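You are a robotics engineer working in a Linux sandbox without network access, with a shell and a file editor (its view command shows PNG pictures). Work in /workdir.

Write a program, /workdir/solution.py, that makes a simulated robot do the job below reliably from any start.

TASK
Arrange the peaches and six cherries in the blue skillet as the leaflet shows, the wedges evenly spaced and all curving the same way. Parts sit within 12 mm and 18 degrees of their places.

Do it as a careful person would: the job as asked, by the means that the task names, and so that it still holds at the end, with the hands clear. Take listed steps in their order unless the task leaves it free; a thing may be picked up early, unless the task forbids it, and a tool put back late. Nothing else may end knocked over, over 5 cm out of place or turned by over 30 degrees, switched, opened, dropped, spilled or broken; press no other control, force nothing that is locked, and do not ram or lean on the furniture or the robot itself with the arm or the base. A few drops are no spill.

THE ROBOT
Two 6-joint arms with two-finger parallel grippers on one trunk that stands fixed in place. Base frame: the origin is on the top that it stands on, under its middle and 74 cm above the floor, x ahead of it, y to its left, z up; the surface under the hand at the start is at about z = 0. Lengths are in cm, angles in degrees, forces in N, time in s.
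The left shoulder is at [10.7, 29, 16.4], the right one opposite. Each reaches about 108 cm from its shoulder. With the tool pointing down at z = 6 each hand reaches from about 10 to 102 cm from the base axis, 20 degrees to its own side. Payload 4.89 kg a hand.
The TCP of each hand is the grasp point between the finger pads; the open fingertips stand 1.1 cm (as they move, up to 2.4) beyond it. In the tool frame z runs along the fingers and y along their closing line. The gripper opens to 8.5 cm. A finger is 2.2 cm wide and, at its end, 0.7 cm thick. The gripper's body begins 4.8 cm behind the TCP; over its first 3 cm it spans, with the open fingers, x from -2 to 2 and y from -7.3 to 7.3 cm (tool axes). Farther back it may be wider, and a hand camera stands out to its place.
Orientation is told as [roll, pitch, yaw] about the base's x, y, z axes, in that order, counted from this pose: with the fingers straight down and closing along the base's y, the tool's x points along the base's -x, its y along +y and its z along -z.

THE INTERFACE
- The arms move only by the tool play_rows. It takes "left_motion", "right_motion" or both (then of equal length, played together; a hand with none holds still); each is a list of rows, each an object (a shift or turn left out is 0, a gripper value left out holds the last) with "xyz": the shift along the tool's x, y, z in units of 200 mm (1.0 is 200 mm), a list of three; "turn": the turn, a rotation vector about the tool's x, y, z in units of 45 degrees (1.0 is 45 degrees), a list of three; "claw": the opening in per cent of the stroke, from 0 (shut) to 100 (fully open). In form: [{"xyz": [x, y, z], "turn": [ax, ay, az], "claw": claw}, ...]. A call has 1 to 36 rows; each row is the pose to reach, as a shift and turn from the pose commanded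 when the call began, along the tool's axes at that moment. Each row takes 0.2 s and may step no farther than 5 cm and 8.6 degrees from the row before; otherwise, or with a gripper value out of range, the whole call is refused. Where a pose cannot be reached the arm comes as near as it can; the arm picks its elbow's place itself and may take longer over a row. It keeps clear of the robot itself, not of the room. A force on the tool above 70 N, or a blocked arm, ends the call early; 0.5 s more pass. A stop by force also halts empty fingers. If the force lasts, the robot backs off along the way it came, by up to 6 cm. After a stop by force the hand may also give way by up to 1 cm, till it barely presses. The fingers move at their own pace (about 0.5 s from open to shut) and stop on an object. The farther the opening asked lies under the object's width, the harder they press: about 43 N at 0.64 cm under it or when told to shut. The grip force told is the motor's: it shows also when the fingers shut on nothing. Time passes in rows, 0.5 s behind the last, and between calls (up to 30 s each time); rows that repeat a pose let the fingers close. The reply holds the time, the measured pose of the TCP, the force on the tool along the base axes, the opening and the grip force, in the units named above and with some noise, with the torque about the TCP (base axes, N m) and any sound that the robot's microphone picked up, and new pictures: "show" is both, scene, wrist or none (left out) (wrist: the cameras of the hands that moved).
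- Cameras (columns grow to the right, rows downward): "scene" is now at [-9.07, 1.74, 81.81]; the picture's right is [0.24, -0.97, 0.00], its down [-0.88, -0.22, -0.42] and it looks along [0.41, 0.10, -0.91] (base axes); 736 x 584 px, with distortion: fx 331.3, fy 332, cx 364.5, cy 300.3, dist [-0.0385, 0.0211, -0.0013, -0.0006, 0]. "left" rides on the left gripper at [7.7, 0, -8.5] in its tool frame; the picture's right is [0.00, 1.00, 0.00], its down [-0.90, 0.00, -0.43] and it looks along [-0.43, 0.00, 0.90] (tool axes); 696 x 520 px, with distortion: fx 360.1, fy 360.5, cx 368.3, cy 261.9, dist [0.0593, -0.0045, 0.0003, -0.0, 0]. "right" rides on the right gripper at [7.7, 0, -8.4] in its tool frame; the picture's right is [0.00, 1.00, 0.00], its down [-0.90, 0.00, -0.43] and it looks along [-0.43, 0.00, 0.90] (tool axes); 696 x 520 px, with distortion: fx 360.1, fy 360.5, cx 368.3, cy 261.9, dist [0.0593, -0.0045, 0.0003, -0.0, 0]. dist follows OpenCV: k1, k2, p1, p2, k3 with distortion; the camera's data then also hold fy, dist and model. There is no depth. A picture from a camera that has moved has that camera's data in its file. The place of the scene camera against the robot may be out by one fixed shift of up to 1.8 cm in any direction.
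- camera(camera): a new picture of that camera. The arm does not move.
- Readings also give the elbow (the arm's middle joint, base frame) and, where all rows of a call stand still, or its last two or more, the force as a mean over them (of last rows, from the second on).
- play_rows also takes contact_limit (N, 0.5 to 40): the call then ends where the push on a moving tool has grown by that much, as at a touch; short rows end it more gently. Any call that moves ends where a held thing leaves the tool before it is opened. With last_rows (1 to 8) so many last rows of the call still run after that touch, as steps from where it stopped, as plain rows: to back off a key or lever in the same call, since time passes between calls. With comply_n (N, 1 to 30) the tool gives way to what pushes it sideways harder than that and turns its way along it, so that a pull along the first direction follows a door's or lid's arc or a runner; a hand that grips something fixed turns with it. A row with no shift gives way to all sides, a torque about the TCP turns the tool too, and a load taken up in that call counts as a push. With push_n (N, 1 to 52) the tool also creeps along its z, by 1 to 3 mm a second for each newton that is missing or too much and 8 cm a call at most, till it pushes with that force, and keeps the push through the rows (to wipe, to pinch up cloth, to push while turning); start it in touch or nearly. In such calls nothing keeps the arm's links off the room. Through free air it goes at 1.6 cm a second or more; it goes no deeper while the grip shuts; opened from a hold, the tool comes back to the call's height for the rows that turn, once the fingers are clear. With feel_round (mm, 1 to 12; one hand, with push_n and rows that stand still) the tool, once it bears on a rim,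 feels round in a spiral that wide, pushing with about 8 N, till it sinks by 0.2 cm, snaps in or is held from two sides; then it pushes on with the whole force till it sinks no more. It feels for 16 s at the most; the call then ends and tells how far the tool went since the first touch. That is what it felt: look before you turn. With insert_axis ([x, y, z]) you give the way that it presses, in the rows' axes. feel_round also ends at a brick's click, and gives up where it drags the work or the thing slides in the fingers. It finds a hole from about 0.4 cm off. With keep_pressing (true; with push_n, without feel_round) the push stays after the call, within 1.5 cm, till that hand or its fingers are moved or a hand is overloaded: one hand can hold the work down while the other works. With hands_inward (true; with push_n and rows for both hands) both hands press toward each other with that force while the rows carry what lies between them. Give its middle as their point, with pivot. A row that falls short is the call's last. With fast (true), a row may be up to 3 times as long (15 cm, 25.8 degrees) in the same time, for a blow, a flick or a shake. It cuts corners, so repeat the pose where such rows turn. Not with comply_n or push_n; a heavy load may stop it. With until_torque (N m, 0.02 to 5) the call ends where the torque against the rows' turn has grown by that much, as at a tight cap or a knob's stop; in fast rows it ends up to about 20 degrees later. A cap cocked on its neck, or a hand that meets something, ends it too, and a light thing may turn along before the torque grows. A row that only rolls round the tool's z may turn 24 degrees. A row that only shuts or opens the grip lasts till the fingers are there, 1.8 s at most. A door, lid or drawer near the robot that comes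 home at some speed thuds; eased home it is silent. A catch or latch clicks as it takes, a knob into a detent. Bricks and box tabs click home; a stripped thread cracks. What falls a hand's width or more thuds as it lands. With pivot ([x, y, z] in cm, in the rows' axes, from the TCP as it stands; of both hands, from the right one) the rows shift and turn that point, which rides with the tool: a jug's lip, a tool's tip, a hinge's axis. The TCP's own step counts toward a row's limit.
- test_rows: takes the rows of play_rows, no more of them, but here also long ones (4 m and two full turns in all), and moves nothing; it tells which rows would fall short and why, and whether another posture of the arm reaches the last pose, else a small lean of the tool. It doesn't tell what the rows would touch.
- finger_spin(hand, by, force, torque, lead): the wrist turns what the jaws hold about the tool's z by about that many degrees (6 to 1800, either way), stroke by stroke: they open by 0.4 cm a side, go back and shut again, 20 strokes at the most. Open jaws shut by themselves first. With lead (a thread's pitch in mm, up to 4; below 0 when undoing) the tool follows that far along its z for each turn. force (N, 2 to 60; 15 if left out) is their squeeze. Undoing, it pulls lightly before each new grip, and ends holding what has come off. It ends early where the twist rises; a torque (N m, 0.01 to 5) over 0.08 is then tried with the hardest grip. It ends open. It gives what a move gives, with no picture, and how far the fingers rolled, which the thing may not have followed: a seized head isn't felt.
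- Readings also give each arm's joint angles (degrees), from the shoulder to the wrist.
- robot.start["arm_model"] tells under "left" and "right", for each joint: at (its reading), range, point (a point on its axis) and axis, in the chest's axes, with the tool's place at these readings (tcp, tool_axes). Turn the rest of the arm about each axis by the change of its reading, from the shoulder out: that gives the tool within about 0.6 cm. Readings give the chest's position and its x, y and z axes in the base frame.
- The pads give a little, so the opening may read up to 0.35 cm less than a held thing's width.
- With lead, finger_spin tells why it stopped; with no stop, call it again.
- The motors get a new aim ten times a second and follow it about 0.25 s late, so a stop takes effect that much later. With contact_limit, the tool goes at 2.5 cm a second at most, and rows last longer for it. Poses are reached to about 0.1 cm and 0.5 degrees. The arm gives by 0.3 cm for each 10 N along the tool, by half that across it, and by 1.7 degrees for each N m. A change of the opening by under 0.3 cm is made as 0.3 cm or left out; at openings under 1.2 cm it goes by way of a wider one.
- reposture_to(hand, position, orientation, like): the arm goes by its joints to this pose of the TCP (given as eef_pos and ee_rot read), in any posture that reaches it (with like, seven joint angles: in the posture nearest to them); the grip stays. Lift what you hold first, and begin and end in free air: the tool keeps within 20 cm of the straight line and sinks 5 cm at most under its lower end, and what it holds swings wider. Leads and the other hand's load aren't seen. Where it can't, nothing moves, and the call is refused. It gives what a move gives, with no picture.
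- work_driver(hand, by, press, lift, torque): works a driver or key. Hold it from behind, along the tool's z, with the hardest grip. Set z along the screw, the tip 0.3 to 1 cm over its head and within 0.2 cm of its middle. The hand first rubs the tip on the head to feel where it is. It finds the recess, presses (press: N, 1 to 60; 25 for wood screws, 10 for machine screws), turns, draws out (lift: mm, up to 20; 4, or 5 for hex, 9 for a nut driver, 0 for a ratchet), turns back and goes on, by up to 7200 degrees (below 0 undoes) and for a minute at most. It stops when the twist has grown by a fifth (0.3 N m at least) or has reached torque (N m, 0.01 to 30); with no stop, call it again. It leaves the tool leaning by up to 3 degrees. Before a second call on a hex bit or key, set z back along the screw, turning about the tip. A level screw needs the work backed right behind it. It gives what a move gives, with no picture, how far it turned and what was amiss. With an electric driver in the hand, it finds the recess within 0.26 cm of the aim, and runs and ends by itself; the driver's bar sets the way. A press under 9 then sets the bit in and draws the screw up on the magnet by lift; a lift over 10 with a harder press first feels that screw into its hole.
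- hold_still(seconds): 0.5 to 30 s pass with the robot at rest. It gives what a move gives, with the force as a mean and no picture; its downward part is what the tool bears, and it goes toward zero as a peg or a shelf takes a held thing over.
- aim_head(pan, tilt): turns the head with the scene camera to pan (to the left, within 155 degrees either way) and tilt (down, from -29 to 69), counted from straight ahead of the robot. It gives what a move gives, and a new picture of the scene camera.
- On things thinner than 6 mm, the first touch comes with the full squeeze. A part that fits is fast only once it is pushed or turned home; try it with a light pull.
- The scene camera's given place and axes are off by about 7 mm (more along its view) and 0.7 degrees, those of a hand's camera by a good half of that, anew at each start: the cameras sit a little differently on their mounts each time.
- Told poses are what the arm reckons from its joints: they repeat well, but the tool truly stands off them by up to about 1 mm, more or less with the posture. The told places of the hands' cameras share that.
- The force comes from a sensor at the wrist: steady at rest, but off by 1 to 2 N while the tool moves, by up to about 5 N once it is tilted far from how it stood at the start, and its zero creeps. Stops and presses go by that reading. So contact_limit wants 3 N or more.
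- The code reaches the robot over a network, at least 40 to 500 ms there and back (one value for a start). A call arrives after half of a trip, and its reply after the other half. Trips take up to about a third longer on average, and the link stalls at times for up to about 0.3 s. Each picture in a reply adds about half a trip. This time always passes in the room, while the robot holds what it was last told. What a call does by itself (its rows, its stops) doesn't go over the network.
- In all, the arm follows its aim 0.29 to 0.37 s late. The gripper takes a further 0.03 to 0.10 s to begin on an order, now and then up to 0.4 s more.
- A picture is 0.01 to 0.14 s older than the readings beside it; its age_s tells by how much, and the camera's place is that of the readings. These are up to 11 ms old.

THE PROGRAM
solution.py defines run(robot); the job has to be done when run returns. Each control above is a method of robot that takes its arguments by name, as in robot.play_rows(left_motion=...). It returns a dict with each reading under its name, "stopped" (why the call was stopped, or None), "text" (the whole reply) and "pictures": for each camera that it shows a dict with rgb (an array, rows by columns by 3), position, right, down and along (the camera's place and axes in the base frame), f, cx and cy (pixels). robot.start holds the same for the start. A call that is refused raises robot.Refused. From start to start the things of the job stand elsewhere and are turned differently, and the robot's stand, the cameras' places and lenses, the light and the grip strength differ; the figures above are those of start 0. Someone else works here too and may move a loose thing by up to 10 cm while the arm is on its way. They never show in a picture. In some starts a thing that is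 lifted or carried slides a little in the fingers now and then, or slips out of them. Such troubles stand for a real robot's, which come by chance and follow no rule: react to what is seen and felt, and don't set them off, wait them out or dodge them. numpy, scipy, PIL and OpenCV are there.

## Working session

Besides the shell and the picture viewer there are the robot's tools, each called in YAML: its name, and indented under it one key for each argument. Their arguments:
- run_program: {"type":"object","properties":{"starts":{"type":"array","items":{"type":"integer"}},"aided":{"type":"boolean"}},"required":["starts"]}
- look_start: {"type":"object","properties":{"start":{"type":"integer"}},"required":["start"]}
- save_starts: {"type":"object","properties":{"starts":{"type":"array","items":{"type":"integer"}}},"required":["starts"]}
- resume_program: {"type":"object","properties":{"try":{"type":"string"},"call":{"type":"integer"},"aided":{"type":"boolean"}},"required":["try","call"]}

Start 0 reads:
time: 0.0
left_eef_pos: [55.7, 45.7, 25.87]
left_ee_rot: [0.1, -0.1, -0.1]
left_wrist_force: [0.0, 0.0, 0.0]
left_wrist_torque: [0.0, 0.0, 0.0]
left_finger_gap: 8.51
left_gripper_force: 0.0
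left_joint angles: [-19.8, -0.3, 0.0, 103.4, 103.2, 90.1, -19.9]
left_elbow: [5.99, 41.32, 58.88]
right_eef_pos: [56.09, -1.76, 24.53]
right_ee_rot: [0.0, 0.0, 0.0]
right_wrist_force: [0.0, 0.0, 0.0]
right_wrist_torque: [0.0, 0.0, 0.0]
right_finger_gap: 8.51
right_gripper_force: 0.1
right_joint angles: [26.7, 19.8, 0.0, 81.5, 101.3, 90.0, 26.7]
right_elbow: [18.5, -34.9, 56.42]
chest position: [-0.01, 0.0, 16.41]
chest axes: [[1.0, 0.0, 0.0], [0.0, 1.0, 0.0], [0.0, 0.0, 1.0]]
head pan, tilt: [14.1, 65.2]
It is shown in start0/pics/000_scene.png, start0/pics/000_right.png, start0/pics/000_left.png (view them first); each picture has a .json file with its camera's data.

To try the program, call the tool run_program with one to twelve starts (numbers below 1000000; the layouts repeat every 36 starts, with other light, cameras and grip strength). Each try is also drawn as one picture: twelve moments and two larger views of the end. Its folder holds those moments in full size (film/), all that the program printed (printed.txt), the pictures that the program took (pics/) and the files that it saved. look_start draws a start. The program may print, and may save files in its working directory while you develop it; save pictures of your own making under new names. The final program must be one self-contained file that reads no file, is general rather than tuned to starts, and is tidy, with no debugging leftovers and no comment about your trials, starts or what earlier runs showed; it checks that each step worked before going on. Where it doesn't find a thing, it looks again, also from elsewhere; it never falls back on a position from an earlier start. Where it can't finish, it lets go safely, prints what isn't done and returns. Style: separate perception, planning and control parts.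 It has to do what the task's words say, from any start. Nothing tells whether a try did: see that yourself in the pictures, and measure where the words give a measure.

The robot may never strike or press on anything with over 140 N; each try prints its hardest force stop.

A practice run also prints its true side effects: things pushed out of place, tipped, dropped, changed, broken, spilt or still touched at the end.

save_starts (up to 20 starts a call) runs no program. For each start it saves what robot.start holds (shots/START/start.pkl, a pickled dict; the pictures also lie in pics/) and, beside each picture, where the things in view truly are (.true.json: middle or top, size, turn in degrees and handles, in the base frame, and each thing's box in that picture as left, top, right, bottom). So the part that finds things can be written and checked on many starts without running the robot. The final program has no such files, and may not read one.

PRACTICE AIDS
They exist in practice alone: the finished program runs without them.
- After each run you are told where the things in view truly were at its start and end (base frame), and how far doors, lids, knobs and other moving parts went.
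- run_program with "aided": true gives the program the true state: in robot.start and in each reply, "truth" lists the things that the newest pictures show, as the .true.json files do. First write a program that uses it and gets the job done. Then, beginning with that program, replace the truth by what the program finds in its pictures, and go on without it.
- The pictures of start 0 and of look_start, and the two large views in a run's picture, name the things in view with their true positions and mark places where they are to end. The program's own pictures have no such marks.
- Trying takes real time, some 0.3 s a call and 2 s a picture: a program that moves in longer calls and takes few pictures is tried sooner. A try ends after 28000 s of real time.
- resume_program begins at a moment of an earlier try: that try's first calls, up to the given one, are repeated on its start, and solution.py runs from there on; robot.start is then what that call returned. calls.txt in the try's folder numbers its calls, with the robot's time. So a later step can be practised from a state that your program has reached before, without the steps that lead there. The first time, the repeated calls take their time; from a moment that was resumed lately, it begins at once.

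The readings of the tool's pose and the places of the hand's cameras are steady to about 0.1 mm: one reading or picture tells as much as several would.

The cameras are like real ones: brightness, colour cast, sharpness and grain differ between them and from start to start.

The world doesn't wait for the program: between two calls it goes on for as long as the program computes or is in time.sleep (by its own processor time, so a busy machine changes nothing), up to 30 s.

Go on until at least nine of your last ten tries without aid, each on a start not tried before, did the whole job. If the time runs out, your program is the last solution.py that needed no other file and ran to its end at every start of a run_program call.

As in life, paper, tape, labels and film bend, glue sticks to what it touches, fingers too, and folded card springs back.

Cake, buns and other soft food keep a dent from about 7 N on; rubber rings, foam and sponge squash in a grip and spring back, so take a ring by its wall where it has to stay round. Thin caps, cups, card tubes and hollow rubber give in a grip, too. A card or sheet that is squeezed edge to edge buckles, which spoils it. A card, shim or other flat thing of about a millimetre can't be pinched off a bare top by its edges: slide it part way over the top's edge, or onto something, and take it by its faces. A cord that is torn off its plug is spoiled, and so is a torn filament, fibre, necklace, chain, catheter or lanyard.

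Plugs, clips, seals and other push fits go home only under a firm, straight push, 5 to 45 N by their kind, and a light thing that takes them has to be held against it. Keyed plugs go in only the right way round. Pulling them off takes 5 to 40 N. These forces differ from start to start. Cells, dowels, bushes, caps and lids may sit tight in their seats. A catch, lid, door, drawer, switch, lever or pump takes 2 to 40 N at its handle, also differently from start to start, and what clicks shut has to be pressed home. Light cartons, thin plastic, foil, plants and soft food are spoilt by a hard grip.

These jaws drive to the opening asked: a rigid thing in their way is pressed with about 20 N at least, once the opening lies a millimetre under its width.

```bash
cd /workdir; ls -laR . | head -60; cat start0/pics/*.json; nproc; free -g; python3 -c "import sys, numpy, scipy, cv2, PIL; print(sys.version, numpy.__version__, scipy.__version__, cv2.__version__, PIL.__version__)"
```

```text
.:
total 16
drwxr-xr-x  4 agent agent 4096 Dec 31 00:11 .
drwxr-xr-x 22 root  root  4096 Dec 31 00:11 ..
drwxr-xr-x  2 agent agent 4096 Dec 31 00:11 pics
drwxr-xr-x  3 agent agent 4096 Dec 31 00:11 start0

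./pics:
total 8
drwxr-xr-x 2 agent agent 4096 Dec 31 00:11 .
drwxr-xr-x 4 agent agent 4096 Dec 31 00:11 ..

./start0:
total 12
drwxr-xr-x 3 agent agent 4096 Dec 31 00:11 .
drwxr-xr-x 4 agent agent 4096 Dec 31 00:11 ..
drwxr-xr-x 2 agent agent 4096 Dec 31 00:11 pics

./start0/pics:
total 1400
drwxr-xr-x 2 agent agent   4096 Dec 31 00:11 .
drwxr-xr-x 3 agent agent   4096 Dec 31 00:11 ..
-rw-r--r-- 1 agent agent    267 Jan  1  1970 000_left.json
-rw-r--r-- 1 agent agent 395675 Jan  1  1970 000_left.png
-rw-r--r-- 1 agent agent    269 Jan  1  1970 000_right.json
-rw-r--r-- 1 agent agent 444006 Jan  1  1970 000_right.png
-rw-r--r-- 1 agent agent    274 Jan  1  1970 000_scene.json
-rw-r--r-- 1 agent agent 568715 Jan  1  1970 000_scene.png
{"position": [48.07, 45.66, 34.25], "right": [0.0034, 1.0, 0.0022], "down": [0.9018, -0.004, 0.4321], "along": [0.4321, 0.0005, -0.9018], "f": 360.1, "cx": 368.3, "cy": 261.9, "fy": 360.5, "dist": [0.0593, -0.0045, 0.0003, -0.0, 0], "model": "radial", "age_s": 0.051}{"position": [48.43, -1.65, 33.01], "right": [0.0012, 1.0, -0.0001], "down": [0.9025, -0.0011, 0.4308], "along": [0.4308, -0.0007, -0.9025], "f": 360.1, "cx": 368.3, "cy": 261.9, "fy": 360.5, "dist": [0.0593, -0.0045, 0.0003, -0.0, 0], "model": "radial", "age_s": 0.03}{"position": [-9.07, 1.74, 81.81], "right": [0.2439, -0.9698, 0.0], "down": [-0.8805, -0.2215, -0.4192], "along": [0.4065, 0.1023, -0.9079], "f": 331.3, "cx": 364.5, "cy": 300.3, "fy": 332.0, "dist": [-0.0385, 0.0211, -0.0013, -0.0006, 0], "model": "radial", "age_s": 0.032}2
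               total        used        free      shared  buff/cache   available
Mem:               3           0           3           0           0           3
Swap:              0           0           0
3.13.15 (main, Aug  5 2026, 12:25:43) [GCC 15.3.0] 2.3.5 1.16.1 4.12.0 12.3.0
```

View /workdir/start0/pics/000_scene.png

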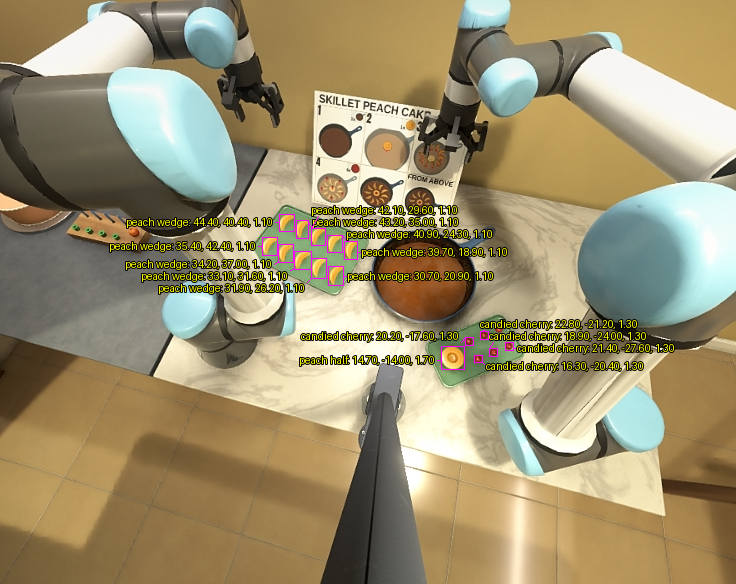

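View /workdir/start0/pics/000_right.png

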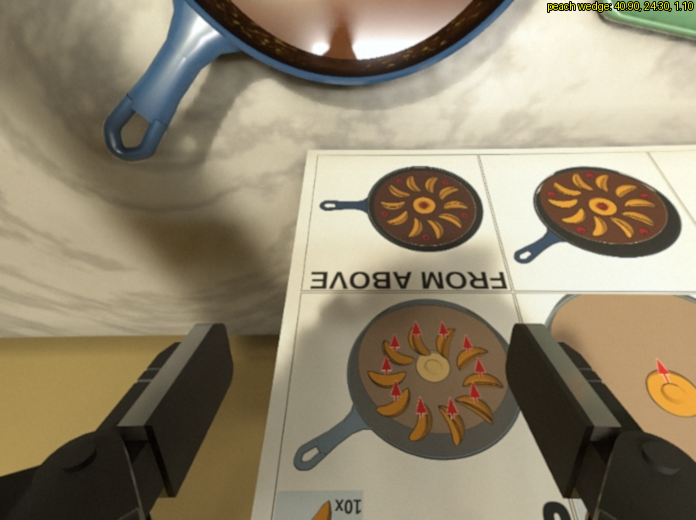

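View /workdir/start0/pics/000_left.png

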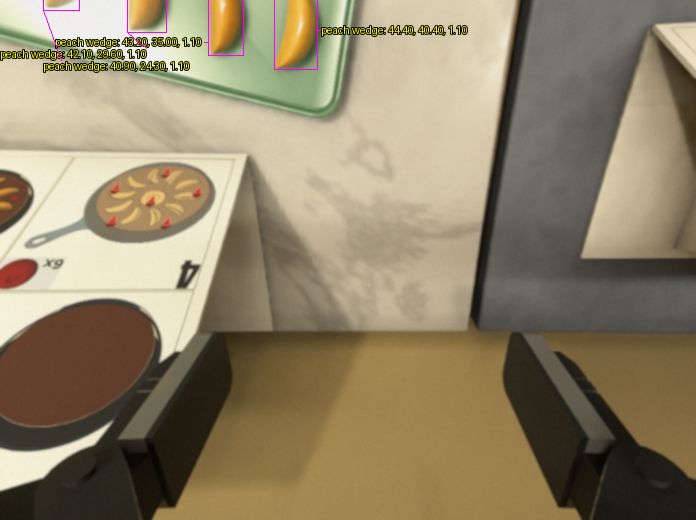

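save_starts:
  starts: [0,1,2,3,4,5,6,7,8,9,10,11,12,13,14,15,16,17,18,19]

```text
shots/0: start.pkl, pics/000_scene.true.json, pics/000_right.true.json, pics/000_left.true.json
shots/1: start.pkl, pics/000_scene.true.json, pics/000_right.true.json, pics/000_left.true.json
shots/2: start.pkl, pics/000_scene.true.json, pics/000_right.true.json, pics/000_left.true.json
shots/3: start.pkl, pics/000_scene.true.json, pics/000_right.true.json, pics/000_left.true.json
shots/4: start.pkl, pics/000_scene.true.json, pics/000_right.true.json, pics/000_left.true.json
shots/5: start.pkl, pics/000_scene.true.json, pics/000_right.true.json, pics/000_left.true.json
shots/6: start.pkl, pics/000_scene.true.json, pics/000_right.true.json, pics/000_left.true.json
shots/7: start.pkl, pics/000_scene.true.json, pics/000_right.true.json, pics/000_left.true.json
shots/8: start.pkl, pics/000_scene.true.json, pics/000_right.true.json, pics/000_left.true.json
shots/9: start.pkl, pics/000_scene.true.json, pics/000_right.true.json, pics/000_left.true.json
shots/10: start.pkl, pics/000_scene.true.json, pics/000_right.true.json, pics/000_left.true.json
shots/11: start.pkl, pics/000_scene.true.json, pics/000_right.true.json, pics/000_left.true.json
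shots/12: start.pkl, pics/000_scene.true.json, pics/000_right.true.json, pics/000_left.true.json
shots/13: start.pkl, pics/000_scene.true.json, pics/000_right.true.json, pics/000_left.true.json
shots/14: start.pkl, pics/000_scene.true.json, pics/000_right.true.json, pics/000_left.true.json
shots/15: start.pkl, pics/000_scene.true.json, pics/000_right.true.json, pics/000_left.true.json
shots/16: start.pkl, pics/000_scene.true.json, pics/000_right.true.json, pics/000_left.true.json
shots/17: start.pkl, pics/000_scene.true.json, pics/000_right.true.json, pics/000_left.true.json
shots/18: start.pkl, pics/000_scene.true.json, pics/000_right.true.json, pics/000_left.true.json
shots/19: start.pkl, pics/000_scene.true.json, pics/000_right.true.json, pics/000_left.true.json
```

look_start:
  start: 1

```text
time: 0.0
left_eef_pos: [29.85, 77.27, 30.85]
left_ee_rot: [0.1, 0.0, 0.0]
left_wrist_force: [0.0, 0.0, 0.0]
left_wrist_torque: [0.0, 0.0, 0.0]
left_finger_gap: 8.53
left_gripper_force: 0.2
left_joint angles: [-74.3, -11.8, 0.0, 106.2, 94.5, 90.0, -74.3]
left_elbow: [4.29, 33.39, 58.02]
right_eef_pos: [47.46, 1.38, 25.49]
right_ee_rot: [0.0, 0.0, 0.0]
right_wrist_force: [0.0, 0.0, 0.0]
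right_wrist_torque: [0.0, 0.0, 0.0]
right_finger_gap: 8.53
right_gripper_force: 0.1
right_joint angles: [33.4, 13.8, 0.0, 88.0, 101.8, 90.0, 33.4]
right_elbow: [14.09, -35.81, 57.68]
chest position: [-0.0, -0.0, 16.4]
chest axes: [[1.0, 0.0, 0.0], [0.0, 1.0, 0.0], [0.0, 0.0, 1.0]]
head pan, tilt: [17.5, 59.7]
pictures: runs/002_start1/pics/000_scene.png, runs/002_start1/pics/000_right.png, runs/002_start1/pics/000_left.png
```

save_starts:
  starts: [20,21,22,23,24,25,26,27,28,29,30,31,32,33,34,35]

```text
shots/20: start.pkl, pics/000_scene.true.json, pics/000_right.true.json, pics/000_left.true.json
shots/21: start.pkl, pics/000_scene.true.json, pics/000_right.true.json, pics/000_left.true.json
shots/22: start.pkl, pics/000_scene.true.json, pics/000_right.true.json, pics/000_left.true.json
shots/23: start.pkl, pics/000_scene.true.json, pics/000_right.true.json, pics/000_left.true.json
shots/24: start.pkl, pics/000_scene.true.json, pics/000_right.true.json, pics/000_left.true.json
shots/25: start.pkl, pics/000_scene.true.json, pics/000_right.true.json, pics/000_left.true.json
shots/26: start.pkl, pics/000_scene.true.json, pics/000_right.true.json, pics/000_left.true.json
shots/27: start.pkl, pics/000_scene.true.json, pics/000_right.true.json, pics/000_left.true.json
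shots/28: start.pkl, pics/000_scene.true.json, pics/000_right.true.json, pics/000_left.true.json
shots/29: start.pkl, pics/000_scene.true.json, pics/000_right.true.json, pics/000_left.true.json
shots/30: start.pkl, pics/000_scene.true.json, pics/000_right.true.json, pics/000_left.true.json
shots/31: start.pkl, pics/000_scene.true.json, pics/000_right.true.json, pics/000_left.true.json
shots/32: start.pkl, pics/000_scene.true.json, pics/000_right.true.json, pics/000_left.true.json
shots/33: start.pkl, pics/000_scene.true.json, pics/000_right.true.json, pics/000_left.true.json
shots/34: start.pkl, pics/000_scene.true.json, pics/000_right.true.json, pics/000_left.true.json
shots/35: start.pkl, pics/000_scene.true.json, pics/000_right.true.json, pics/000_left.true.json
```

```bash
cd /workdir; ls shots/0 shots/0/pics; cat shots/0/pics/000_scene.true.json; echo; cat shots/0/pics/000_right.true.json; python3 -c "
import pickle
s=pickle.load(open('shots/0/start.pkl','rb'))
for k,v in s.items():
    if k=='pictures':
        for c,p in v.items():
            print(c,{a:(b if a!='rgb' else b.shape) for a,b in p.items()})
    else: print(k,':',v)
"
```

```text
shots/0:
pics
start.pkl

shots/0/pics:
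000_left.json
000_left.png
000_left.true.json
000_right.json
000_right.png
000_right.true.json
000_scene.json
000_scene.png
000_scene.true.json
{"time_s": 0.0, "things": [{"name": "peach wedge", "centre": [35.4, 42.4, 1.1], "size": [6.2, 2.6, 2.1], "yaw": -12.0, "tilt": 25, "foot_top_z": [-0.4, 2.6], "box": [262, 237, 277, 255]}, {"name": "peach wedge", "centre": [34.2, 37.0, 1.1], "size": [6.2, 2.6, 2.1], "yaw": -8.0, "tilt": 25, "foot_top_z": [-0.4, 2.6], "box": [278, 244, 293, 262]}, {"name": "peach wedge", "centre": [33.1, 31.6, 1.1], "size": [6.2, 2.6, 2.1], "yaw": -18.0, "tilt": 25, "foot_top_z": [-0.4, 2.6], "box": [294, 251, 311, 269]}, {"name": "peach wedge", "centre": [31.9, 26.2, 1.1], "size": [6.2, 2.6, 2.1], "yaw": -9.0, "tilt": 25, "foot_top_z": [-0.4, 2.6], "box": [311, 258, 326, 278]}, {"name": "peach wedge", "centre": [30.7, 20.9, 1.1], "size": [6.2, 2.6, 2.1], "yaw": -11.0, "tilt": 25, "foot_top_z": [-0.4, 2.6], "box": [328, 266, 343, 285]}, {"name": "peach wedge", "centre": [44.4, 40.4, 1.1], "size": [6.2, 2.6, 2.1], "yaw": -18.0, "tilt": 25, "foot_top_z": [-0.4, 2.6], "box": [279, 214, 294, 231]}, {"name": "peach wedge", "centre": [43.2, 35.0, 1.1], "size": [6.2, 2.6, 2.1], "yaw": -7.0, "tilt": 25, "foot_top_z": [-0.4, 2.6], "box": [296, 220, 308, 238]}, {"name": "peach wedge", "centre": [42.1, 29.6, 1.1], "size": [6.2, 2.6, 2.1], "yaw": -15.0, "tilt": 25, "foot_top_z": [-0.4, 2.6], "box": [311, 228, 325, 245]}, {"name": "peach wedge", "centre": [40.9, 24.3, 1.1], "size": [6.2, 2.6, 2.1], "yaw": -15.0, "tilt": 25, "foot_top_z": [-0.4, 2.6], "box": [327, 235, 342, 252]}, {"name": "peach wedge", "centre": [39.7, 18.9, 1.1], "size": [6.2, 2.6, 2.1], "yaw": -7.0, "tilt": 25, "foot_top_z": [-0.4, 2.6], "box": [344, 241, 357, 259]}, {"name": "peach half", "centre":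 [14.7, -14.0, 1.7], "size": [5.6, 5.6, 2.3], "yaw": -54.0, "tilt": 0, "foot_top_z": [0.5, 2.8], "box": [441, 346, 464, 369]}, {"name": "candied cherry", "centre": [16.3, -20.4, 1.3], "size": [1.9, 1.9, 1.7], "yaw": -54.0, "tilt": 0, "foot_top_z": [0.5, 2.2], "box": [474, 355, 482, 362]}, {"name": "candied cherry", "centre": [18.9, -24.0, 1.3], "size": [1.9, 1.9, 1.7], "yaw": -4.0, "tilt": 0, "foot_top_z": [0.5, 2.2], "box": [489, 348, 497, 356]}, {"name": "candied cherry", "centre": [21.4, -27.6, 1.3], "size": [1.9, 1.9, 1.7], "yaw": 46.0, "tilt": 0, "foot_top_z": [0.5, 2.2], "box": [505, 342, 513, 350]}, {"name": "candied cherry", "centre": [20.2, -17.6, 1.3], "size": [1.9, 1.9, 1.7], "yaw": 96.0, "tilt": 0, "foot_top_z": [0.5, 2.2], "box": [465, 337, 473, 345]}, {"name": "candied cherry", "centre": [22.8, -21.2, 1.3], "size": [1.9, 1.9, 1.7], "yaw": 146.0, "tilt": 0, "foot_top_z": [0.5, 2.2], "box": [480, 331, 488, 339]}]}
{"time_s": 0.0, "things": [{"name": "peach wedge", "centre": [35.4, 42.4, 1.1], "size": [6.2, 2.6, 2.1], "yaw": -12.0, "tilt": 25, "foot_top_z": [-0.4, 2.6]}, {"name": "peach wedge", "centre": [34.2, 37.0, 1.1], "size": [6.2, 2.6, 2.1], "yaw": -8.0, "tilt": 25, "foot_top_z": [-0.4, 2.6]}, {"name": "peach wedge", "centre": [33.1, 31.6, 1.1], "size": [6.2, 2.6, 2.1], "yaw": -18.0, "tilt": 25, "foot_top_z": [-0.4, 2.6]}, {"name": "peach wedge", "centre": [31.9, 26.2, 1.1], "size": [6.2, 2.6, 2.1], "yaw": -9.0, "tilt": 25, "foot_top_z": [-0.4, 2.6]}, {"name": "peach wedge", "centre": [30.7, 20.9, 1.1], "size": [6.2, 2.6, 2.1], "yaw": -11.0, "tilt": 25, "foot_top_z": [-0.4, 2.6]}, {"name": "peach wedge", "centre": [44.4, 40.4, 1.1], "size": [6.2, 2.6, 2.1], "yaw": -18.0, "tilt": 25, "foot_top_z": [-0.4, 2.6]}, {"name": "peach wedge", "centre": [43.2, 35.0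, 1.1], "size": [6.2, 2.6, 2.1], "yaw": -7.0, "tilt": 25, "foot_top_z": [-0.4, 2.6]}, {"name": "peach wedge", "centre": [42.1, 29.6, 1.1], "size": [6.2, 2.6, 2.1], "yaw": -15.0, "tilt": 25, "foot_top_z": [-0.4, 2.6]}, {"name": "peach wedge", "centre": [40.9, 24.3, 1.1], "size": [6.2, 2.6, 2.1], "yaw": -15.0, "tilt": 25, "foot_top_z": [-0.4, 2.6], "box": [723, -20, 748, -10]}, {"name": "peach wedge", "centre": [39.7, 18.9, 1.1], "size": [6.2, 2.6, 2.1], "yaw": -7.0, "tilt": 25, "foot_top_z": [-0.4, 2.6]}, {"name": "peach half", "centre": [14.7, -14.0, 1.7], "size": [5.6, 5.6, 2.3], "yaw": -54.0, "tilt": 0, "foot_top_z": [0.5, 2.8]}, {"name": "candied cherry", "centre": [16.3, -20.4, 1.3], "size": [1.9, 1.9, 1.7], "yaw": -54.0, "tilt": 0, "foot_top_z": [0.5, 2.2]}, {"name": "candied cherry", "centre": [18.9, -24.0, 1.3], "size": [1.9, 1.9, 1.7], "yaw": -4.0, "tilt": 0, "foot_top_z": [0.5, 2.2]}, {"name": "candied cherry", "centre": [21.4, -27.6, 1.3], "size": [1.9, 1.9, 1.7], "yaw": 46.0, "tilt": 0, "foot_top_z": [0.5, 2.2]}, {"name": "candied cherry", "centre": [20.2, -17.6, 1.3], "size": [1.9, 1.9, 1.7], "yaw": 96.0, "tilt": 0, "foot_top_z": [0.5, 2.2]}, {"name": "candied cherry", "centre": [22.8, -21.2, 1.3], "size": [1.9, 1.9, 1.7], "yaw": 146.0, "tilt": 0, "foot_top_z": [0.5, 2.2]}]}stopped : None
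text : time: 0.0
left_eef_pos: [55.7, 45.7, 25.87]
left_ee_rot: [0.1, -0.1, -0.1]
left_wrist_force: [0.0, 0.0, 0.0]
left_wrist_torque: [0.0, 0.0, 0.0]
left_finger_gap: 8.51
left_gripper_force: 0.0
left_joint angles: [-19.8, -0.3, 0.0, 103.4, 103.2, 90.1, -19.9]
left_elbow: [5.99, 41.32, 58.88]
right_eef_pos: [56.09, -1.76, 24.53]
right_ee_rot: [0.0, 0.0, 0.0]
right_wrist_force: [0.0, 0.0, 0.0]
right_wrist_torque: [0.0, 0.0, 0.0]
right_finger_gap: 8.51
right_gripper_force: 0.1
right_joint angles: [26.7, 19.8, 0.0, 81.5, 101.3, 90.0, 26.7]
right_elbow: [18.5, -34.9, 56.42]
chest position: [-0.01, 0.0, 16.41]
chest axes: [[1.0, 0.0, 0.0], [0.0, 1.0, 0.0], [0.0, 0.0, 1.0]]
head pan, tilt: [14.1, 65.2]
time : 0.0
left_eef_pos : [55.7, 45.7, 25.87]
left_ee_rot : [0.1, -0.1, -0.1]
left_wrist_force : [0.0, 0.0, 0.0]
left_wrist_torque : [0.0, 0.0, 0.0]
left_finger_gap : 8.51
left_gripper_force : 0.0
left_joint angles : [-19.8, -0.3, 0.0, 103.4, 103.2, 90.1, -19.9]
left_elbow : [5.99, 41.32, 58.88]
right_eef_pos : [56.09, -1.76, 24.53]
right_ee_rot : [0.0, 0.0, 0.0]
right_wrist_force : [0.0, 0.0, 0.0]
right_wrist_torque : [0.0, 0.0, 0.0]
right_finger_gap : 8.51
right_gripper_force : 0.1
right_joint angles : [26.7, 19.8, 0.0, 81.5, 101.3, 90.0, 26.7]
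right_elbow : [18.5, -34.9, 56.42]
chest position : [-0.01, 0.0, 16.41]
chest axes : [[1.0, 0.0, 0.0], [0.0, 1.0, 0.0], [0.0, 0.0, 1.0]]
head pan, tilt : [14.1, 65.2]
scene {'position': array([-9.07,  1.74, 81.81]), 'right': array([ 0.2439, -0.9698,  0.    ]), 'down': array([-0.8805, -0.2215, -0.4192]), 'along': array([ 0.4065,  0.1023, -0.9079]), 'f': 331.3, 'cx': 364.5, 'cy': 300.3, 'fy': 332.0, 'dist': array([-0.0385,  0.0211, -0.0013, -0.0006,  0.    ]), 'model': 'radial', 'age_s': 0.032, 'rgb': (584, 736, 3)}
right {'position': array([48.43, -1.65, 33.01]), 'right': array([ 1.2e-03,  1.0e+00, -1.0e-04]), 'down': array([ 0.9025, -0.0011,  0.4308]), 'along': array([ 4.308e-01, -7.000e-04, -9.025e-01]), 'f': 360.1, 'cx': 368.3, 'cy': 261.9, 'fy': 360.5, 'dist': array([ 0.0593, -0.0045,  0.0003, -0.    ,  0.    ]), 'model': 'radial', 'age_s': 0.03, 'rgb': (520, 696, 3)}
left {'position': array([48.07, 45.66, 34.25]), 'right': array([0.0034, 1.    , 0.0022]), 'down': array([ 0.9018, -0.004 ,  0.4321]), 'along': array([ 4.321e-01,  5.000e-04, -9.018e-01]), 'f': 360.1, 'cx': 368.3, 'cy': 261.9, 'fy': 360.5, 'dist': array([ 0.0593, -0.0045,  0.0003, -0.    ,  0.    ]), 'model': 'radial', 'age_s': 0.051, 'rgb': (520, 696, 3)}
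arm_model : {'left': {'at': [-19.81, -0.33, 0.0, 103.36, 103.18, 90.06, -19.92], 'range': [[-170.0, 170.0], [-95.0, 112.0], [0.0, 0.0], [2.0, 164.0], [-66.0, 273.0], [-170.0, 170.0], [-175.0, 175.0]], 'point': [[6.0, 42.0, 0.0], [10.68, 29.02, 0.0], [10.68, 29.02, 0.0], [6.01, 41.26, 42.5], [41.94, 54.2, 33.66], [46.24, 42.25, 33.66], [55.67, 45.66, 23.68]], 'axis': [[0.0, 0.0, -1.0], [-0.3389, 0.9408, 0.0], [0.0, 0.0, 0.0], [-0.3389, 0.9408, 0.0], [0.3389, -0.9408, 0.0], [0.9408, 0.3389, 0.0025], [-0.002, -0.0018, 1.0]], 'slides': [False, False, False, False, False, False, False], 'tcp': [55.7, 45.69, 9.48], 'tool_axes': [[-1.0, 0.0019, -0.002], [0.0019, 1.0, 0.0018], [0.002, 0.0018, -1.0]]}, 'right': {'at': [26.75, 19.77, 0.0, 81.5, 101.28, 90.02, 26.73], 'range': [[-170.0, 170.0], [-95.0, 112.0], [0.0, 0.0], [2.0, 164.0], [-66.0, 273.0], [-170.0, 170.0], [-175.0, 175.0]], 'point': [[6.0, -42.0, 0.0], [-0.21, -29.68, 0.0], [-0.21, -29.68, 0.0], [18.52, -34.9, 40.0], [52.86, -17.6, 32.33], [47.14, -6.26, 32.33], [56.07, -1.76, 22.34]], 'axis': [[0.0, 0.0, 1.0], [-0.45, 0.893, 0.0], [0.0, 0.0, 0.0], [-0.45, 0.893, 0.0], [0.45, -0.893, 0.0], [-0.893, -0.45, -0.0002], [0.0003, -0.0002, -1.0]], 'slides': [False, False, False, False, False, False, False], 'tcp': [56.08, -1.77, 8.13], 'tool_axes': [[-1.0, -0.0003, -0.0003], [-0.0003, 1.0, -0.0002], [0.0003, -0.0002, -1.0]]}}
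```

View /workdir/runs/002_start1/pics/000_scene.png

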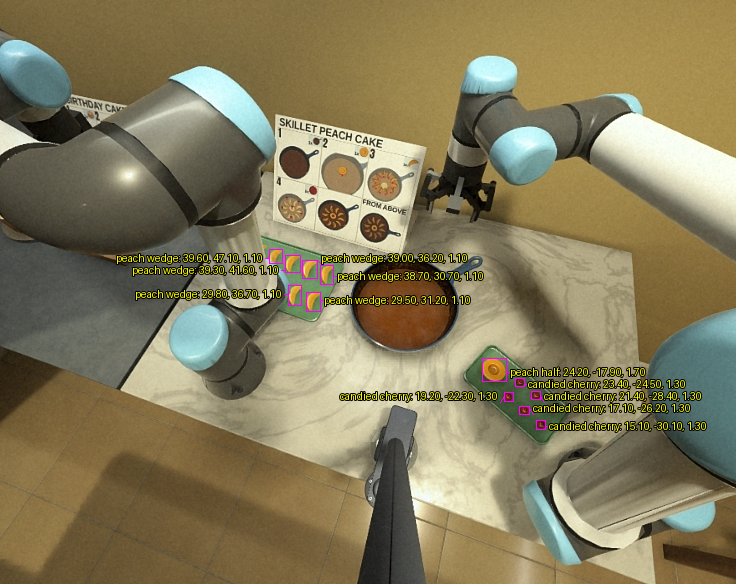

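```bash
cd /workdir; mkdir -p tmp; cat > tmp/montage.py <<'E'
import cv2, numpy as np, pickle
for cam in ['scene','left','right']:
  for g in range(3 if cam!='scene' else 6):
    n = 12 if cam!='scene' else 6
    ims=[]
    for s in range(g*n,g*n+n):
        im=pickle.load(open(f'shots/{s}/start.pkl','rb'))['pictures'][cam]['rgb'][:,:,::-1].copy()
        if cam!='scene': im=cv2.resize(im,(464,346),interpolation=cv2.INTER_AREA)
        else: im=cv2.resize(im,(662,526),interpolation=cv2.INTER_AREA)
        cv2.putText(im,str(s),(5,25),0,0.9,(0,0,255),2)
        ims.append(im)
    k=4 if cam!='scene' else 3
    cv2.imwrite(f'tmp/m_{cam}_{g}.png',np.vstack([np.hstack(ims[i:i+k]) for i in range(0,n,k)]))
E
python3 tmp/montage.py
python3 - <<'E'
import json,pickle
for s in range(36):
    st=pickle.load(open(f'/workdir/shots/{s}/start.pkl','rb'))
    t=json.load(open(f'/workdir/shots/{s}/pics/000_scene.true.json'))['things']
    from collections import Counter
    print(s, dict(Counter(x['name'] for x in t)), st['left_eef_pos'], st['right_eef_pos'], st['head pan, tilt'], st['chest position'], st['pictures']['scene']['rgb'].shape, st['pictures']['left']['rgb'].shape, st['pictures']['left']['f'], set(tuple(x['size']) for x in t))
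E
```

```text
0 {'peach wedge': 10, 'peach half': 1, 'candied cherry': 5} [55.7, 45.7, 25.87] [56.09, -1.76, 24.53] [14.1, 65.2] [-0.01, 0.0, 16.41] (584, 736, 3) (520, 696, 3) 360.1 {(1.9, 1.9, 1.7), (5.6, 5.6, 2.3), (6.2, 2.6, 2.1)}
1 {'peach wedge': 10, 'peach half': 1, 'candied cherry': 5} [29.85, 77.27, 30.85] [47.46, 1.38, 25.49] [17.5, 59.7] [-0.0, -0.0, 16.4] (584, 736, 3) (520, 696, 3) 360.1 {(1.9, 1.9, 1.7), (5.6, 5.6, 2.3), (6.2, 2.6, 2.1)}
2 {'peach wedge': 9, 'peach half': 1, 'candied cherry': 6} [68.04, 43.72, 26.39] [54.5, -13.22, 29.1] [4.0, 63.6] [0.01, 0.02, 16.39] (584, 736, 3) (520, 696, 3) 360.1 {(1.9, 1.9, 1.7), (5.6, 5.6, 2.3), (6.2, 2.6, 2.1)}
3 {'peach wedge': 10, 'peach half': 1, 'candied cherry': 5} [56.76, 27.7, 32.97] [56.15, -20.2, 24.52] [0.3, 63.7] [0.01, 0.01, 16.41] (584, 736, 3) (520, 696, 3) 360.1 {(1.9, 1.9, 1.7), (5.6, 5.6, 2.3), (6.2, 2.6, 2.1)}
4 {'peach wedge': 10, 'peach half': 1, 'candied cherry': 5} [51.29, 22.79, 27.69] [54.22, -14.31, 26.02] [-4.7, 59.6] [0.01, 0.0, 16.39] (584, 736, 3) (520, 696, 3) 360.1 {(1.9, 1.9, 1.7), (5.6, 5.6, 2.3), (6.2, 2.6, 2.1)}
5 {'peach wedge': 9, 'peach half': 1, 'candied cherry': 6} [50.3, 47.62, 32.42] [47.41, 2.22, 30.9] [10.9, 63.3] [-0.0, 0.01, 16.39] (584, 736, 3) (520, 696, 3) 360.1 {(1.9, 1.9, 1.7), (5.6, 5.6, 2.3), (6.2, 2.6, 2.1)}
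6 {'peach wedge': 10, 'peach half': 1, 'candied cherry': 5} [49.17, 43.7, 29.57] [55.54, -7.95, 27.23] [-1.8, 63.4] [-0.03, 0.0, 16.41] (584, 736, 3) (520, 696, 3) 360.1 {(1.9, 1.9, 1.7), (5.6, 5.6, 2.3), (6.2, 2.6, 2.1)}
7 {'peach wedge': 9, 'peach half': 1, 'candied cherry': 6} [51.26, 39.4, 27.82] [55.11, -10.48, 24.42] [1.8, 63.9] [0.0, -0.01, 16.39] (584, 736, 3) (520, 696, 3) 360.1 {(1.9, 1.9, 1.7), (5.6, 5.6, 2.3), (6.2, 2.6, 2.1)}
8 {'peach wedge': 10, 'peach half': 1, 'candied cherry': 5} [15.57, 79.71, 29.26] [46.6, 8.88, 30.31] [10.3, 65.5] [0.01, -0.01, 16.39] (584, 736, 3) (520, 696, 3) 360.1 {(1.9, 1.9, 1.7), (5.6, 5.6, 2.3), (6.2, 2.6, 2.1)}
9 {'peach wedge': 10, 'peach half': 1, 'candied cherry': 5} [48.04, 28.97, 26.01] [54.32, -14.01, 26.47] [5.8, 64.2] [-0.0, 0.01, 16.4] (584, 736, 3) (520, 696, 3) 360.1 {(1.9, 1.9, 1.7), (5.6, 5.6, 2.3), (6.2, 2.6, 2.1)}
10 {'peach wedge': 10, 'peach half': 1, 'candied cherry': 5} [50.46, 35.71, 33.73] [54.1, -14.83, 33.38] [-1.5, 58.5] [-0.0, -0.01, 16.39] (584, 736, 3) (520, 696, 3) 360.1 {(1.9, 1.9, 1.7), (5.6, 5.6, 2.3), (6.2, 2.6, 2.1)}
11 {'peach wedge': 10, 'peach half': 1, 'candied cherry': 5} [51.77, 43.05, 33.63] [54.34, -14.15, 34.16] [-2.4, 61.6] [-0.01, -0.01, 16.39] (584, 736, 3) (520, 696, 3) 360.1 {(1.9, 1.9, 1.7), (5.6, 5.6, 2.3), (6.2, 2.6, 2.1)}
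12 {'peach wedge': 10, 'peach half': 1, 'candied cherry': 5} [48.36, 28.46, 29.41] [53.75, -16.29, 26.92] [-1.6, 64.2] [-0.01, -0.01, 16.4] (584, 736, 3) (520, 696, 3) 360.1 {(1.9, 1.9, 1.7), (5.6, 5.6, 2.3), (6.2, 2.6, 2.1)}
13 {'peach wedge': 10, 'peach half': 1, 'candied cherry': 5} [53.47, 37.01, 32.2] [55.32, -9.39, 31.88] [-3.7, 62.0] [0.0, -0.0, 16.43] (584, 736, 3) (520, 696, 3) 360.1 {(1.9, 1.9, 1.7), (5.6, 5.6, 2.3), (6.2, 2.6, 2.1)}
14 {'peach wedge': 10, 'peach half': 1, 'candied cherry': 5} [16.93, 80.91, 29.12] [38.62, 4.22, 30.92] [10.1, 63.7] [0.0, -0.0, 16.39] (584, 736, 3) (520, 696, 3) 360.1 {(1.9, 1.9, 1.7), (5.6, 5.6, 2.3), (6.2, 2.6, 2.1)}
15 {'peach wedge': 10, 'peach half': 1, 'candied cherry': 5} [31.66, 77.64, 27.85] [38.61, 3.91, 31.72] [7.2, 63.0] [0.0, -0.01, 16.42] (584, 736, 3) (520, 696, 3) 360.1 {(1.9, 1.9, 1.7), (5.6, 5.6, 2.3), (6.2, 2.6, 2.1)}
16 {'peach wedge': 10, 'peach half': 1, 'candied cherry': 5} [49.21, 26.99, 33.84] [55.48, -8.08, 31.26] [0.3, 63.6] [-0.0, 0.0, 16.41] (584, 736, 3) (520, 696, 3) 360.1 {(1.9, 1.9, 1.7), (5.6, 5.6, 2.3), (6.2, 2.6, 2.1)}
17 {'peach wedge': 10, 'peach half': 1, 'candied cherry': 5} [52.11, 32.65, 33.03] [55.72, -6.57, 26.95] [-0.7, 63.8] [0.01, 0.0, 16.4] (584, 736, 3) (520, 696, 3) 360.1 {(1.9, 1.9, 1.7), (5.6, 5.6, 2.3), (6.2, 2.6, 2.1)}
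18 {'peach wedge': 9, 'peach half': 1, 'candied cherry': 6} [58.96, 49.53, 28.92] [56.03, -3.07, 26.73] [8.3, 58.1] [-0.0, -0.01, 16.4] (584, 736, 3) (520, 696, 3) 360.1 {(1.9, 1.9, 1.7), (5.6, 5.6, 2.3), (6.2, 2.6, 2.1)}
19 {'peach wedge': 10, 'peach half': 1, 'candied cherry': 5} [34.96, 48.95, 29.72] [38.63, 4.29, 30.95] [9.8, 65.4] [0.0, 0.01, 16.4] (584, 736, 3) (520, 696, 3) 360.1 {(1.9, 1.9, 1.7), (5.6, 5.6, 2.3), (6.2, 2.6, 2.1)}
20 {'peach wedge': 10, 'peach half': 1, 'candied cherry': 5} [61.93, 50.63, 26.92] [54.61, -12.75, 31.06] [3.5, 62.5] [-0.0, -0.02, 16.4] (584, 736, 3) (520, 696, 3) 360.1 {(1.9, 1.9, 1.7), (5.6, 5.6, 2.3), (6.2, 2.6, 2.1)}
21 {'peach wedge': 9, 'peach half': 1, 'candied cherry': 6} [51.08, 41.46, 24.27] [55.79, -5.89, 32.66] [3.1, 64.9] [0.01, 0.01, 16.39] (584, 736, 3) (520, 696, 3) 360.1 {(1.9, 1.9, 1.7), (5.6, 5.6, 2.3), (6.2, 2.6, 2.1)}
22 {'peach wedge': 10, 'peach half': 1, 'candied cherry': 5} [51.38, 31.75, 24.45] [54.94, -11.28, 34.81] [7.7, 62.9] [-0.0, -0.02, 16.4] (584, 736, 3) (520, 696, 3) 360.1 {(1.9, 1.9, 1.7), (5.6, 5.6, 2.3), (6.2, 2.6, 2.1)}
23 {'peach wedge': 10, 'peach half': 1, 'candied cherry': 5} [36.4, 47.87, 30.35] [38.67, 3.76, 34.19] [20.7, 65.0] [-0.0, -0.01, 16.39] (584, 736, 3) (520, 696, 3) 360.1 {(1.9, 1.9, 1.7), (5.6, 5.6, 2.3), (6.2, 2.6, 2.1)}
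24 {'peach wedge': 10, 'peach half': 1, 'candied cherry': 5} [50.18, 25.03, 27.8] [54.36, -13.76, 29.89] [-5.4, 57.7] [-0.0, -0.0, 16.41] (584, 736, 3) (520, 696, 3) 360.1 {(1.9, 1.9, 1.7), (5.6, 5.6, 2.3), (6.2, 2.6, 2.1)}
25 {'peach wedge': 10, 'peach half': 1, 'candied cherry': 5} [43.84, 47.6, 28.63] [56.03, -3.08, 30.33] [4.9, 63.6] [0.0, -0.01, 16.42] (584, 736, 3) (520, 696, 3) 360.1 {(1.9, 1.9, 1.7), (5.6, 5.6, 2.3), (6.2, 2.6, 2.1)}
26 {'peach wedge': 10, 'peach half': 1, 'candied cherry': 5} [55.13, 27.33, 31.24] [54.04, -24.77, 25.84] [-13.2, 50.0] [0.01, -0.01, 16.41] (584, 736, 3) (520, 696, 3) 360.1 {(1.9, 1.9, 1.7), (5.6, 5.6, 2.3), (6.2, 2.6, 2.1)}
27 {'peach wedge': 10, 'peach half': 1, 'candied cherry': 5} [42.83, 44.8, 28.23] [55.58, -7.71, 28.9] [6.5, 63.5] [0.02, -0.0, 16.41] (584, 736, 3) (520, 696, 3) 360.1 {(1.9, 1.9, 1.7), (5.6, 5.6, 2.3), (6.2, 2.6, 2.1)}
28 {'peach wedge': 9, 'peach half': 1, 'candied cherry': 6} [30.6, 76.73, 26.56] [47.51, -0.69, 28.91] [4.0, 67.5] [-0.0, 0.0, 16.41] (584, 736, 3) (520, 696, 3) 360.1 {(1.9, 1.9, 1.7), (5.6, 5.6, 2.3), (6.2, 2.6, 2.1)}
29 {'peach wedge': 10, 'peach half': 1, 'candied cherry': 5} [57.0, 31.52, 28.2] [53.32, -17.44, 28.19] [-1.2, 66.4] [0.0, -0.01, 16.36] (584, 736, 3) (520, 696, 3) 360.1 {(1.9, 1.9, 1.7), (5.6, 5.6, 2.3), (6.2, 2.6, 2.1)}
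30 {'peach wedge': 8, 'peach half': 1, 'candied cherry': 6, 'blue skillet': 1} [49.15, 47.07, 29.72] [54.91, -11.92, 26.12] [2.7, 63.2] [0.01, 0.01, 16.39] (584, 736, 3) (520, 696, 3) 360.1 {(1.9, 1.9, 1.7), (5.6, 5.6, 2.3), (6.2, 2.6, 2.1), (39.5, 27.4, 5.9)}
31 {'peach wedge': 10, 'peach half': 1, 'candied cherry': 5} [30.3, 76.79, 35.25] [38.51, 5.42, 30.48] [6.0, 62.3] [-0.0, 0.02, 16.4] (584, 736, 3) (520, 696, 3) 360.1 {(1.9, 1.9, 1.7), (5.6, 5.6, 2.3), (6.2, 2.6, 2.1)}
32 {'peach wedge': 10, 'peach half': 1, 'candied cherry': 5} [54.17, 38.49, 26.95] [54.77, -12.19, 27.38] [-1.1, 62.5] [-0.01, 0.01, 16.38] (584, 736, 3) (520, 696, 3) 360.1 {(1.9, 1.9, 1.7), (5.6, 5.6, 2.3), (6.2, 2.6, 2.1)}
33 {'peach wedge': 10, 'peach half': 1, 'candied cherry': 5} [55.87, 31.1, 32.62] [52.16, -20.73, 35.18] [0.3, 63.8] [-0.01, -0.0, 16.4] (584, 736, 3) (520, 696, 3) 360.1 {(1.9, 1.9, 1.7), (5.6, 5.6, 2.3), (6.2, 2.6, 2.1)}
34 {'peach wedge': 10, 'peach half': 1, 'candied cherry': 4, 'peach cake leaflet': 1} [50.39, 24.62, 34.67] [38.09, -67.46, 34.64] [0.1, 68.8] [0.0, 0.0, 16.4] (584, 736, 3) (520, 696, 3) 360.1 {(1.9, 1.9, 1.7), (5.6, 5.6, 2.3), (42.0, 19.3, 26.5), (6.2, 2.6, 2.1)}
35 {'peach wedge': 10, 'peach half': 1, 'candied cherry': 5} [60.88, 35.61, 33.96] [55.42, -8.51, 26.39] [-0.6, 64.6] [-0.0, 0.02, 16.39] (584, 736, 3) (520, 696, 3) 360.1 {(1.9, 1.9, 1.7), (5.6, 5.6, 2.3), (6.2, 2.6, 2.1)}
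```

View /workdir/tmp/m_scene_0.png

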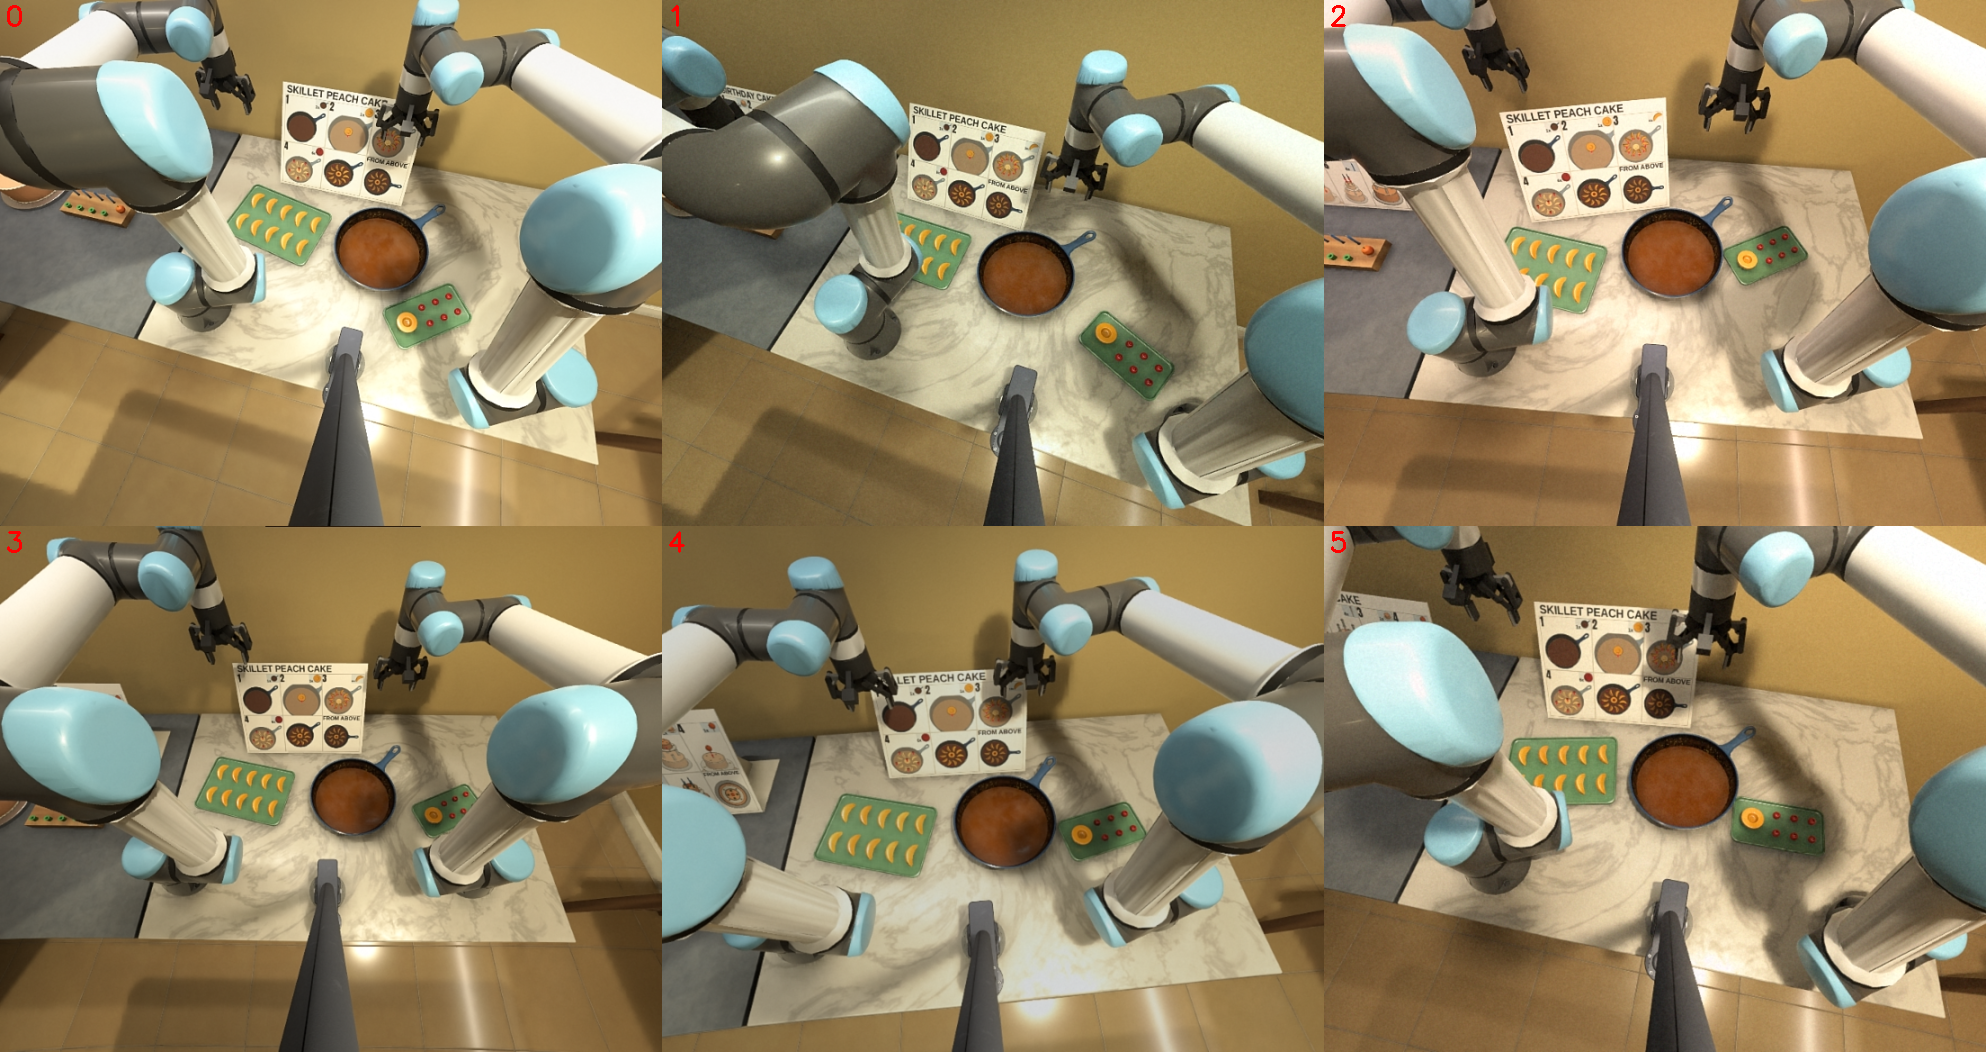

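```bash
cd /workdir; cat > tmp/geo.py <<'E'
import numpy as np, cv2
def project(p, P):
    P=np.asarray(P,float); d=P-p['position']
    x=d@p['right']; y=d@p['down']; z=d@p['along']
    x=x/z; y=y/z; k1,k2,p1,p2,k3=p['dist']; r2=x*x+y*y
    k=1+k1*r2+k2*r2*r2+k3*r2**3
    xd=x*k+2*p1*x*y+p2*(r2+2*x*x); yd=y*k+p1*(r2+2*y*y)+2*p2*x*y
    return np.stack([p['f']*xd+p['cx'],p['fy']*yd+p['cy']],-1)
def ortho(p,x0,x1,y0,y1,z,res):
    xs=np.arange(x1,x0,-res); ys=np.arange(y1,y0,-res)
    X,Y=np.meshgrid(xs,ys,indexing='ij')
    uv=project(p,np.stack([X,Y,np.full_like(X,z)],-1)).astype(np.float32)
    return cv2.remap(p['rgb'],uv[...,0],uv[...,1],cv2.INTER_CUBIC)
E
python3 - <<'E'
import sys; sys.path.insert(0,'/workdir/tmp')
from geo import *
import pickle
for g in range(2):
    ims=[]
    for s in range(g*18,g*18+18):
        p=pickle.load(open(f'/workdir/shots/{s}/start.pkl','rb'))['pictures']['scene']
        im=ortho(p,0,90,-60,70,0,0.3)[:,:,::-1].copy()
        cv2.putText(im,str(s),(5,25),0,0.9,(0,0,255),2)
        ims.append(im)
    ims+= [ims[0]*0]*2
    cv2.imwrite(f'/workdir/tmp/o_{g}.png',np.vstack([np.hstack(ims[i:i+4]) for i in range(0,20,4)]))
E
grep -h -o '{"name": "\(blue skillet\|peach cake leaflet\)"[^}]*}' shots/*/pics/*.true.json | sort | uniq | head -40; cat shots/*/pics/*.true.json | grep -o '"name": "[^"]*"' | sort | uniq -c
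```

```text
{"name": "blue skillet", "centre": [39.2, -6.9, 3.0], "size": [39.5, 27.4, 5.9], "yaw": -42.0, "tilt": 0, "foot_top_z": [0.0, 5.9], "handles": [[49.4, -16.0, 4.6]], "box": [254, -17, 697, 179]}
{"name": "blue skillet", "centre": [39.2, -6.9, 3.0], "size": [39.5, 27.4, 5.9], "yaw": -42.0, "tilt": 0, "foot_top_z": [0.0, 5.9], "handles": [[49.4, -16.0, 4.6]], "box": [323, 219, 450, 339]}
{"name": "blue skillet", "centre": [39.2, -6.9, 3.0], "size": [39.5, 27.4, 5.9], "yaw": -42.0, "tilt": 0, "foot_top_z": [0.0, 5.9], "handles": [[49.4, -16.0, 4.6]]}
{"name": "peach cake leaflet", "centre": [59.9, 14.6, 13.3], "size": [42.0, 19.3, 26.5], "yaw": -89.0, "tilt": 0, "foot_top_z": [0.0, 26.5], "box": [-7, 154, 523, 470]}
{"name": "peach cake leaflet", "centre": [59.9, 14.6, 13.3], "size": [42.0, 19.3, 26.5], "yaw": -89.0, "tilt": 0, "foot_top_z": [0.0, 26.5], "box": [186, 41, 398, 191]}
{"name": "peach cake leaflet", "centre": [59.9, 14.6, 13.3], "size": [42.0, 19.3, 26.5], "yaw": -89.0, "tilt": 0, "foot_top_z": [0.0, 26.5]}
      3 "name": "blue skillet"
    558 "name": "candied cherry"
      3 "name": "peach cake leaflet"
    108 "name": "peach half"
   1056 "name": "peach wedge"
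```

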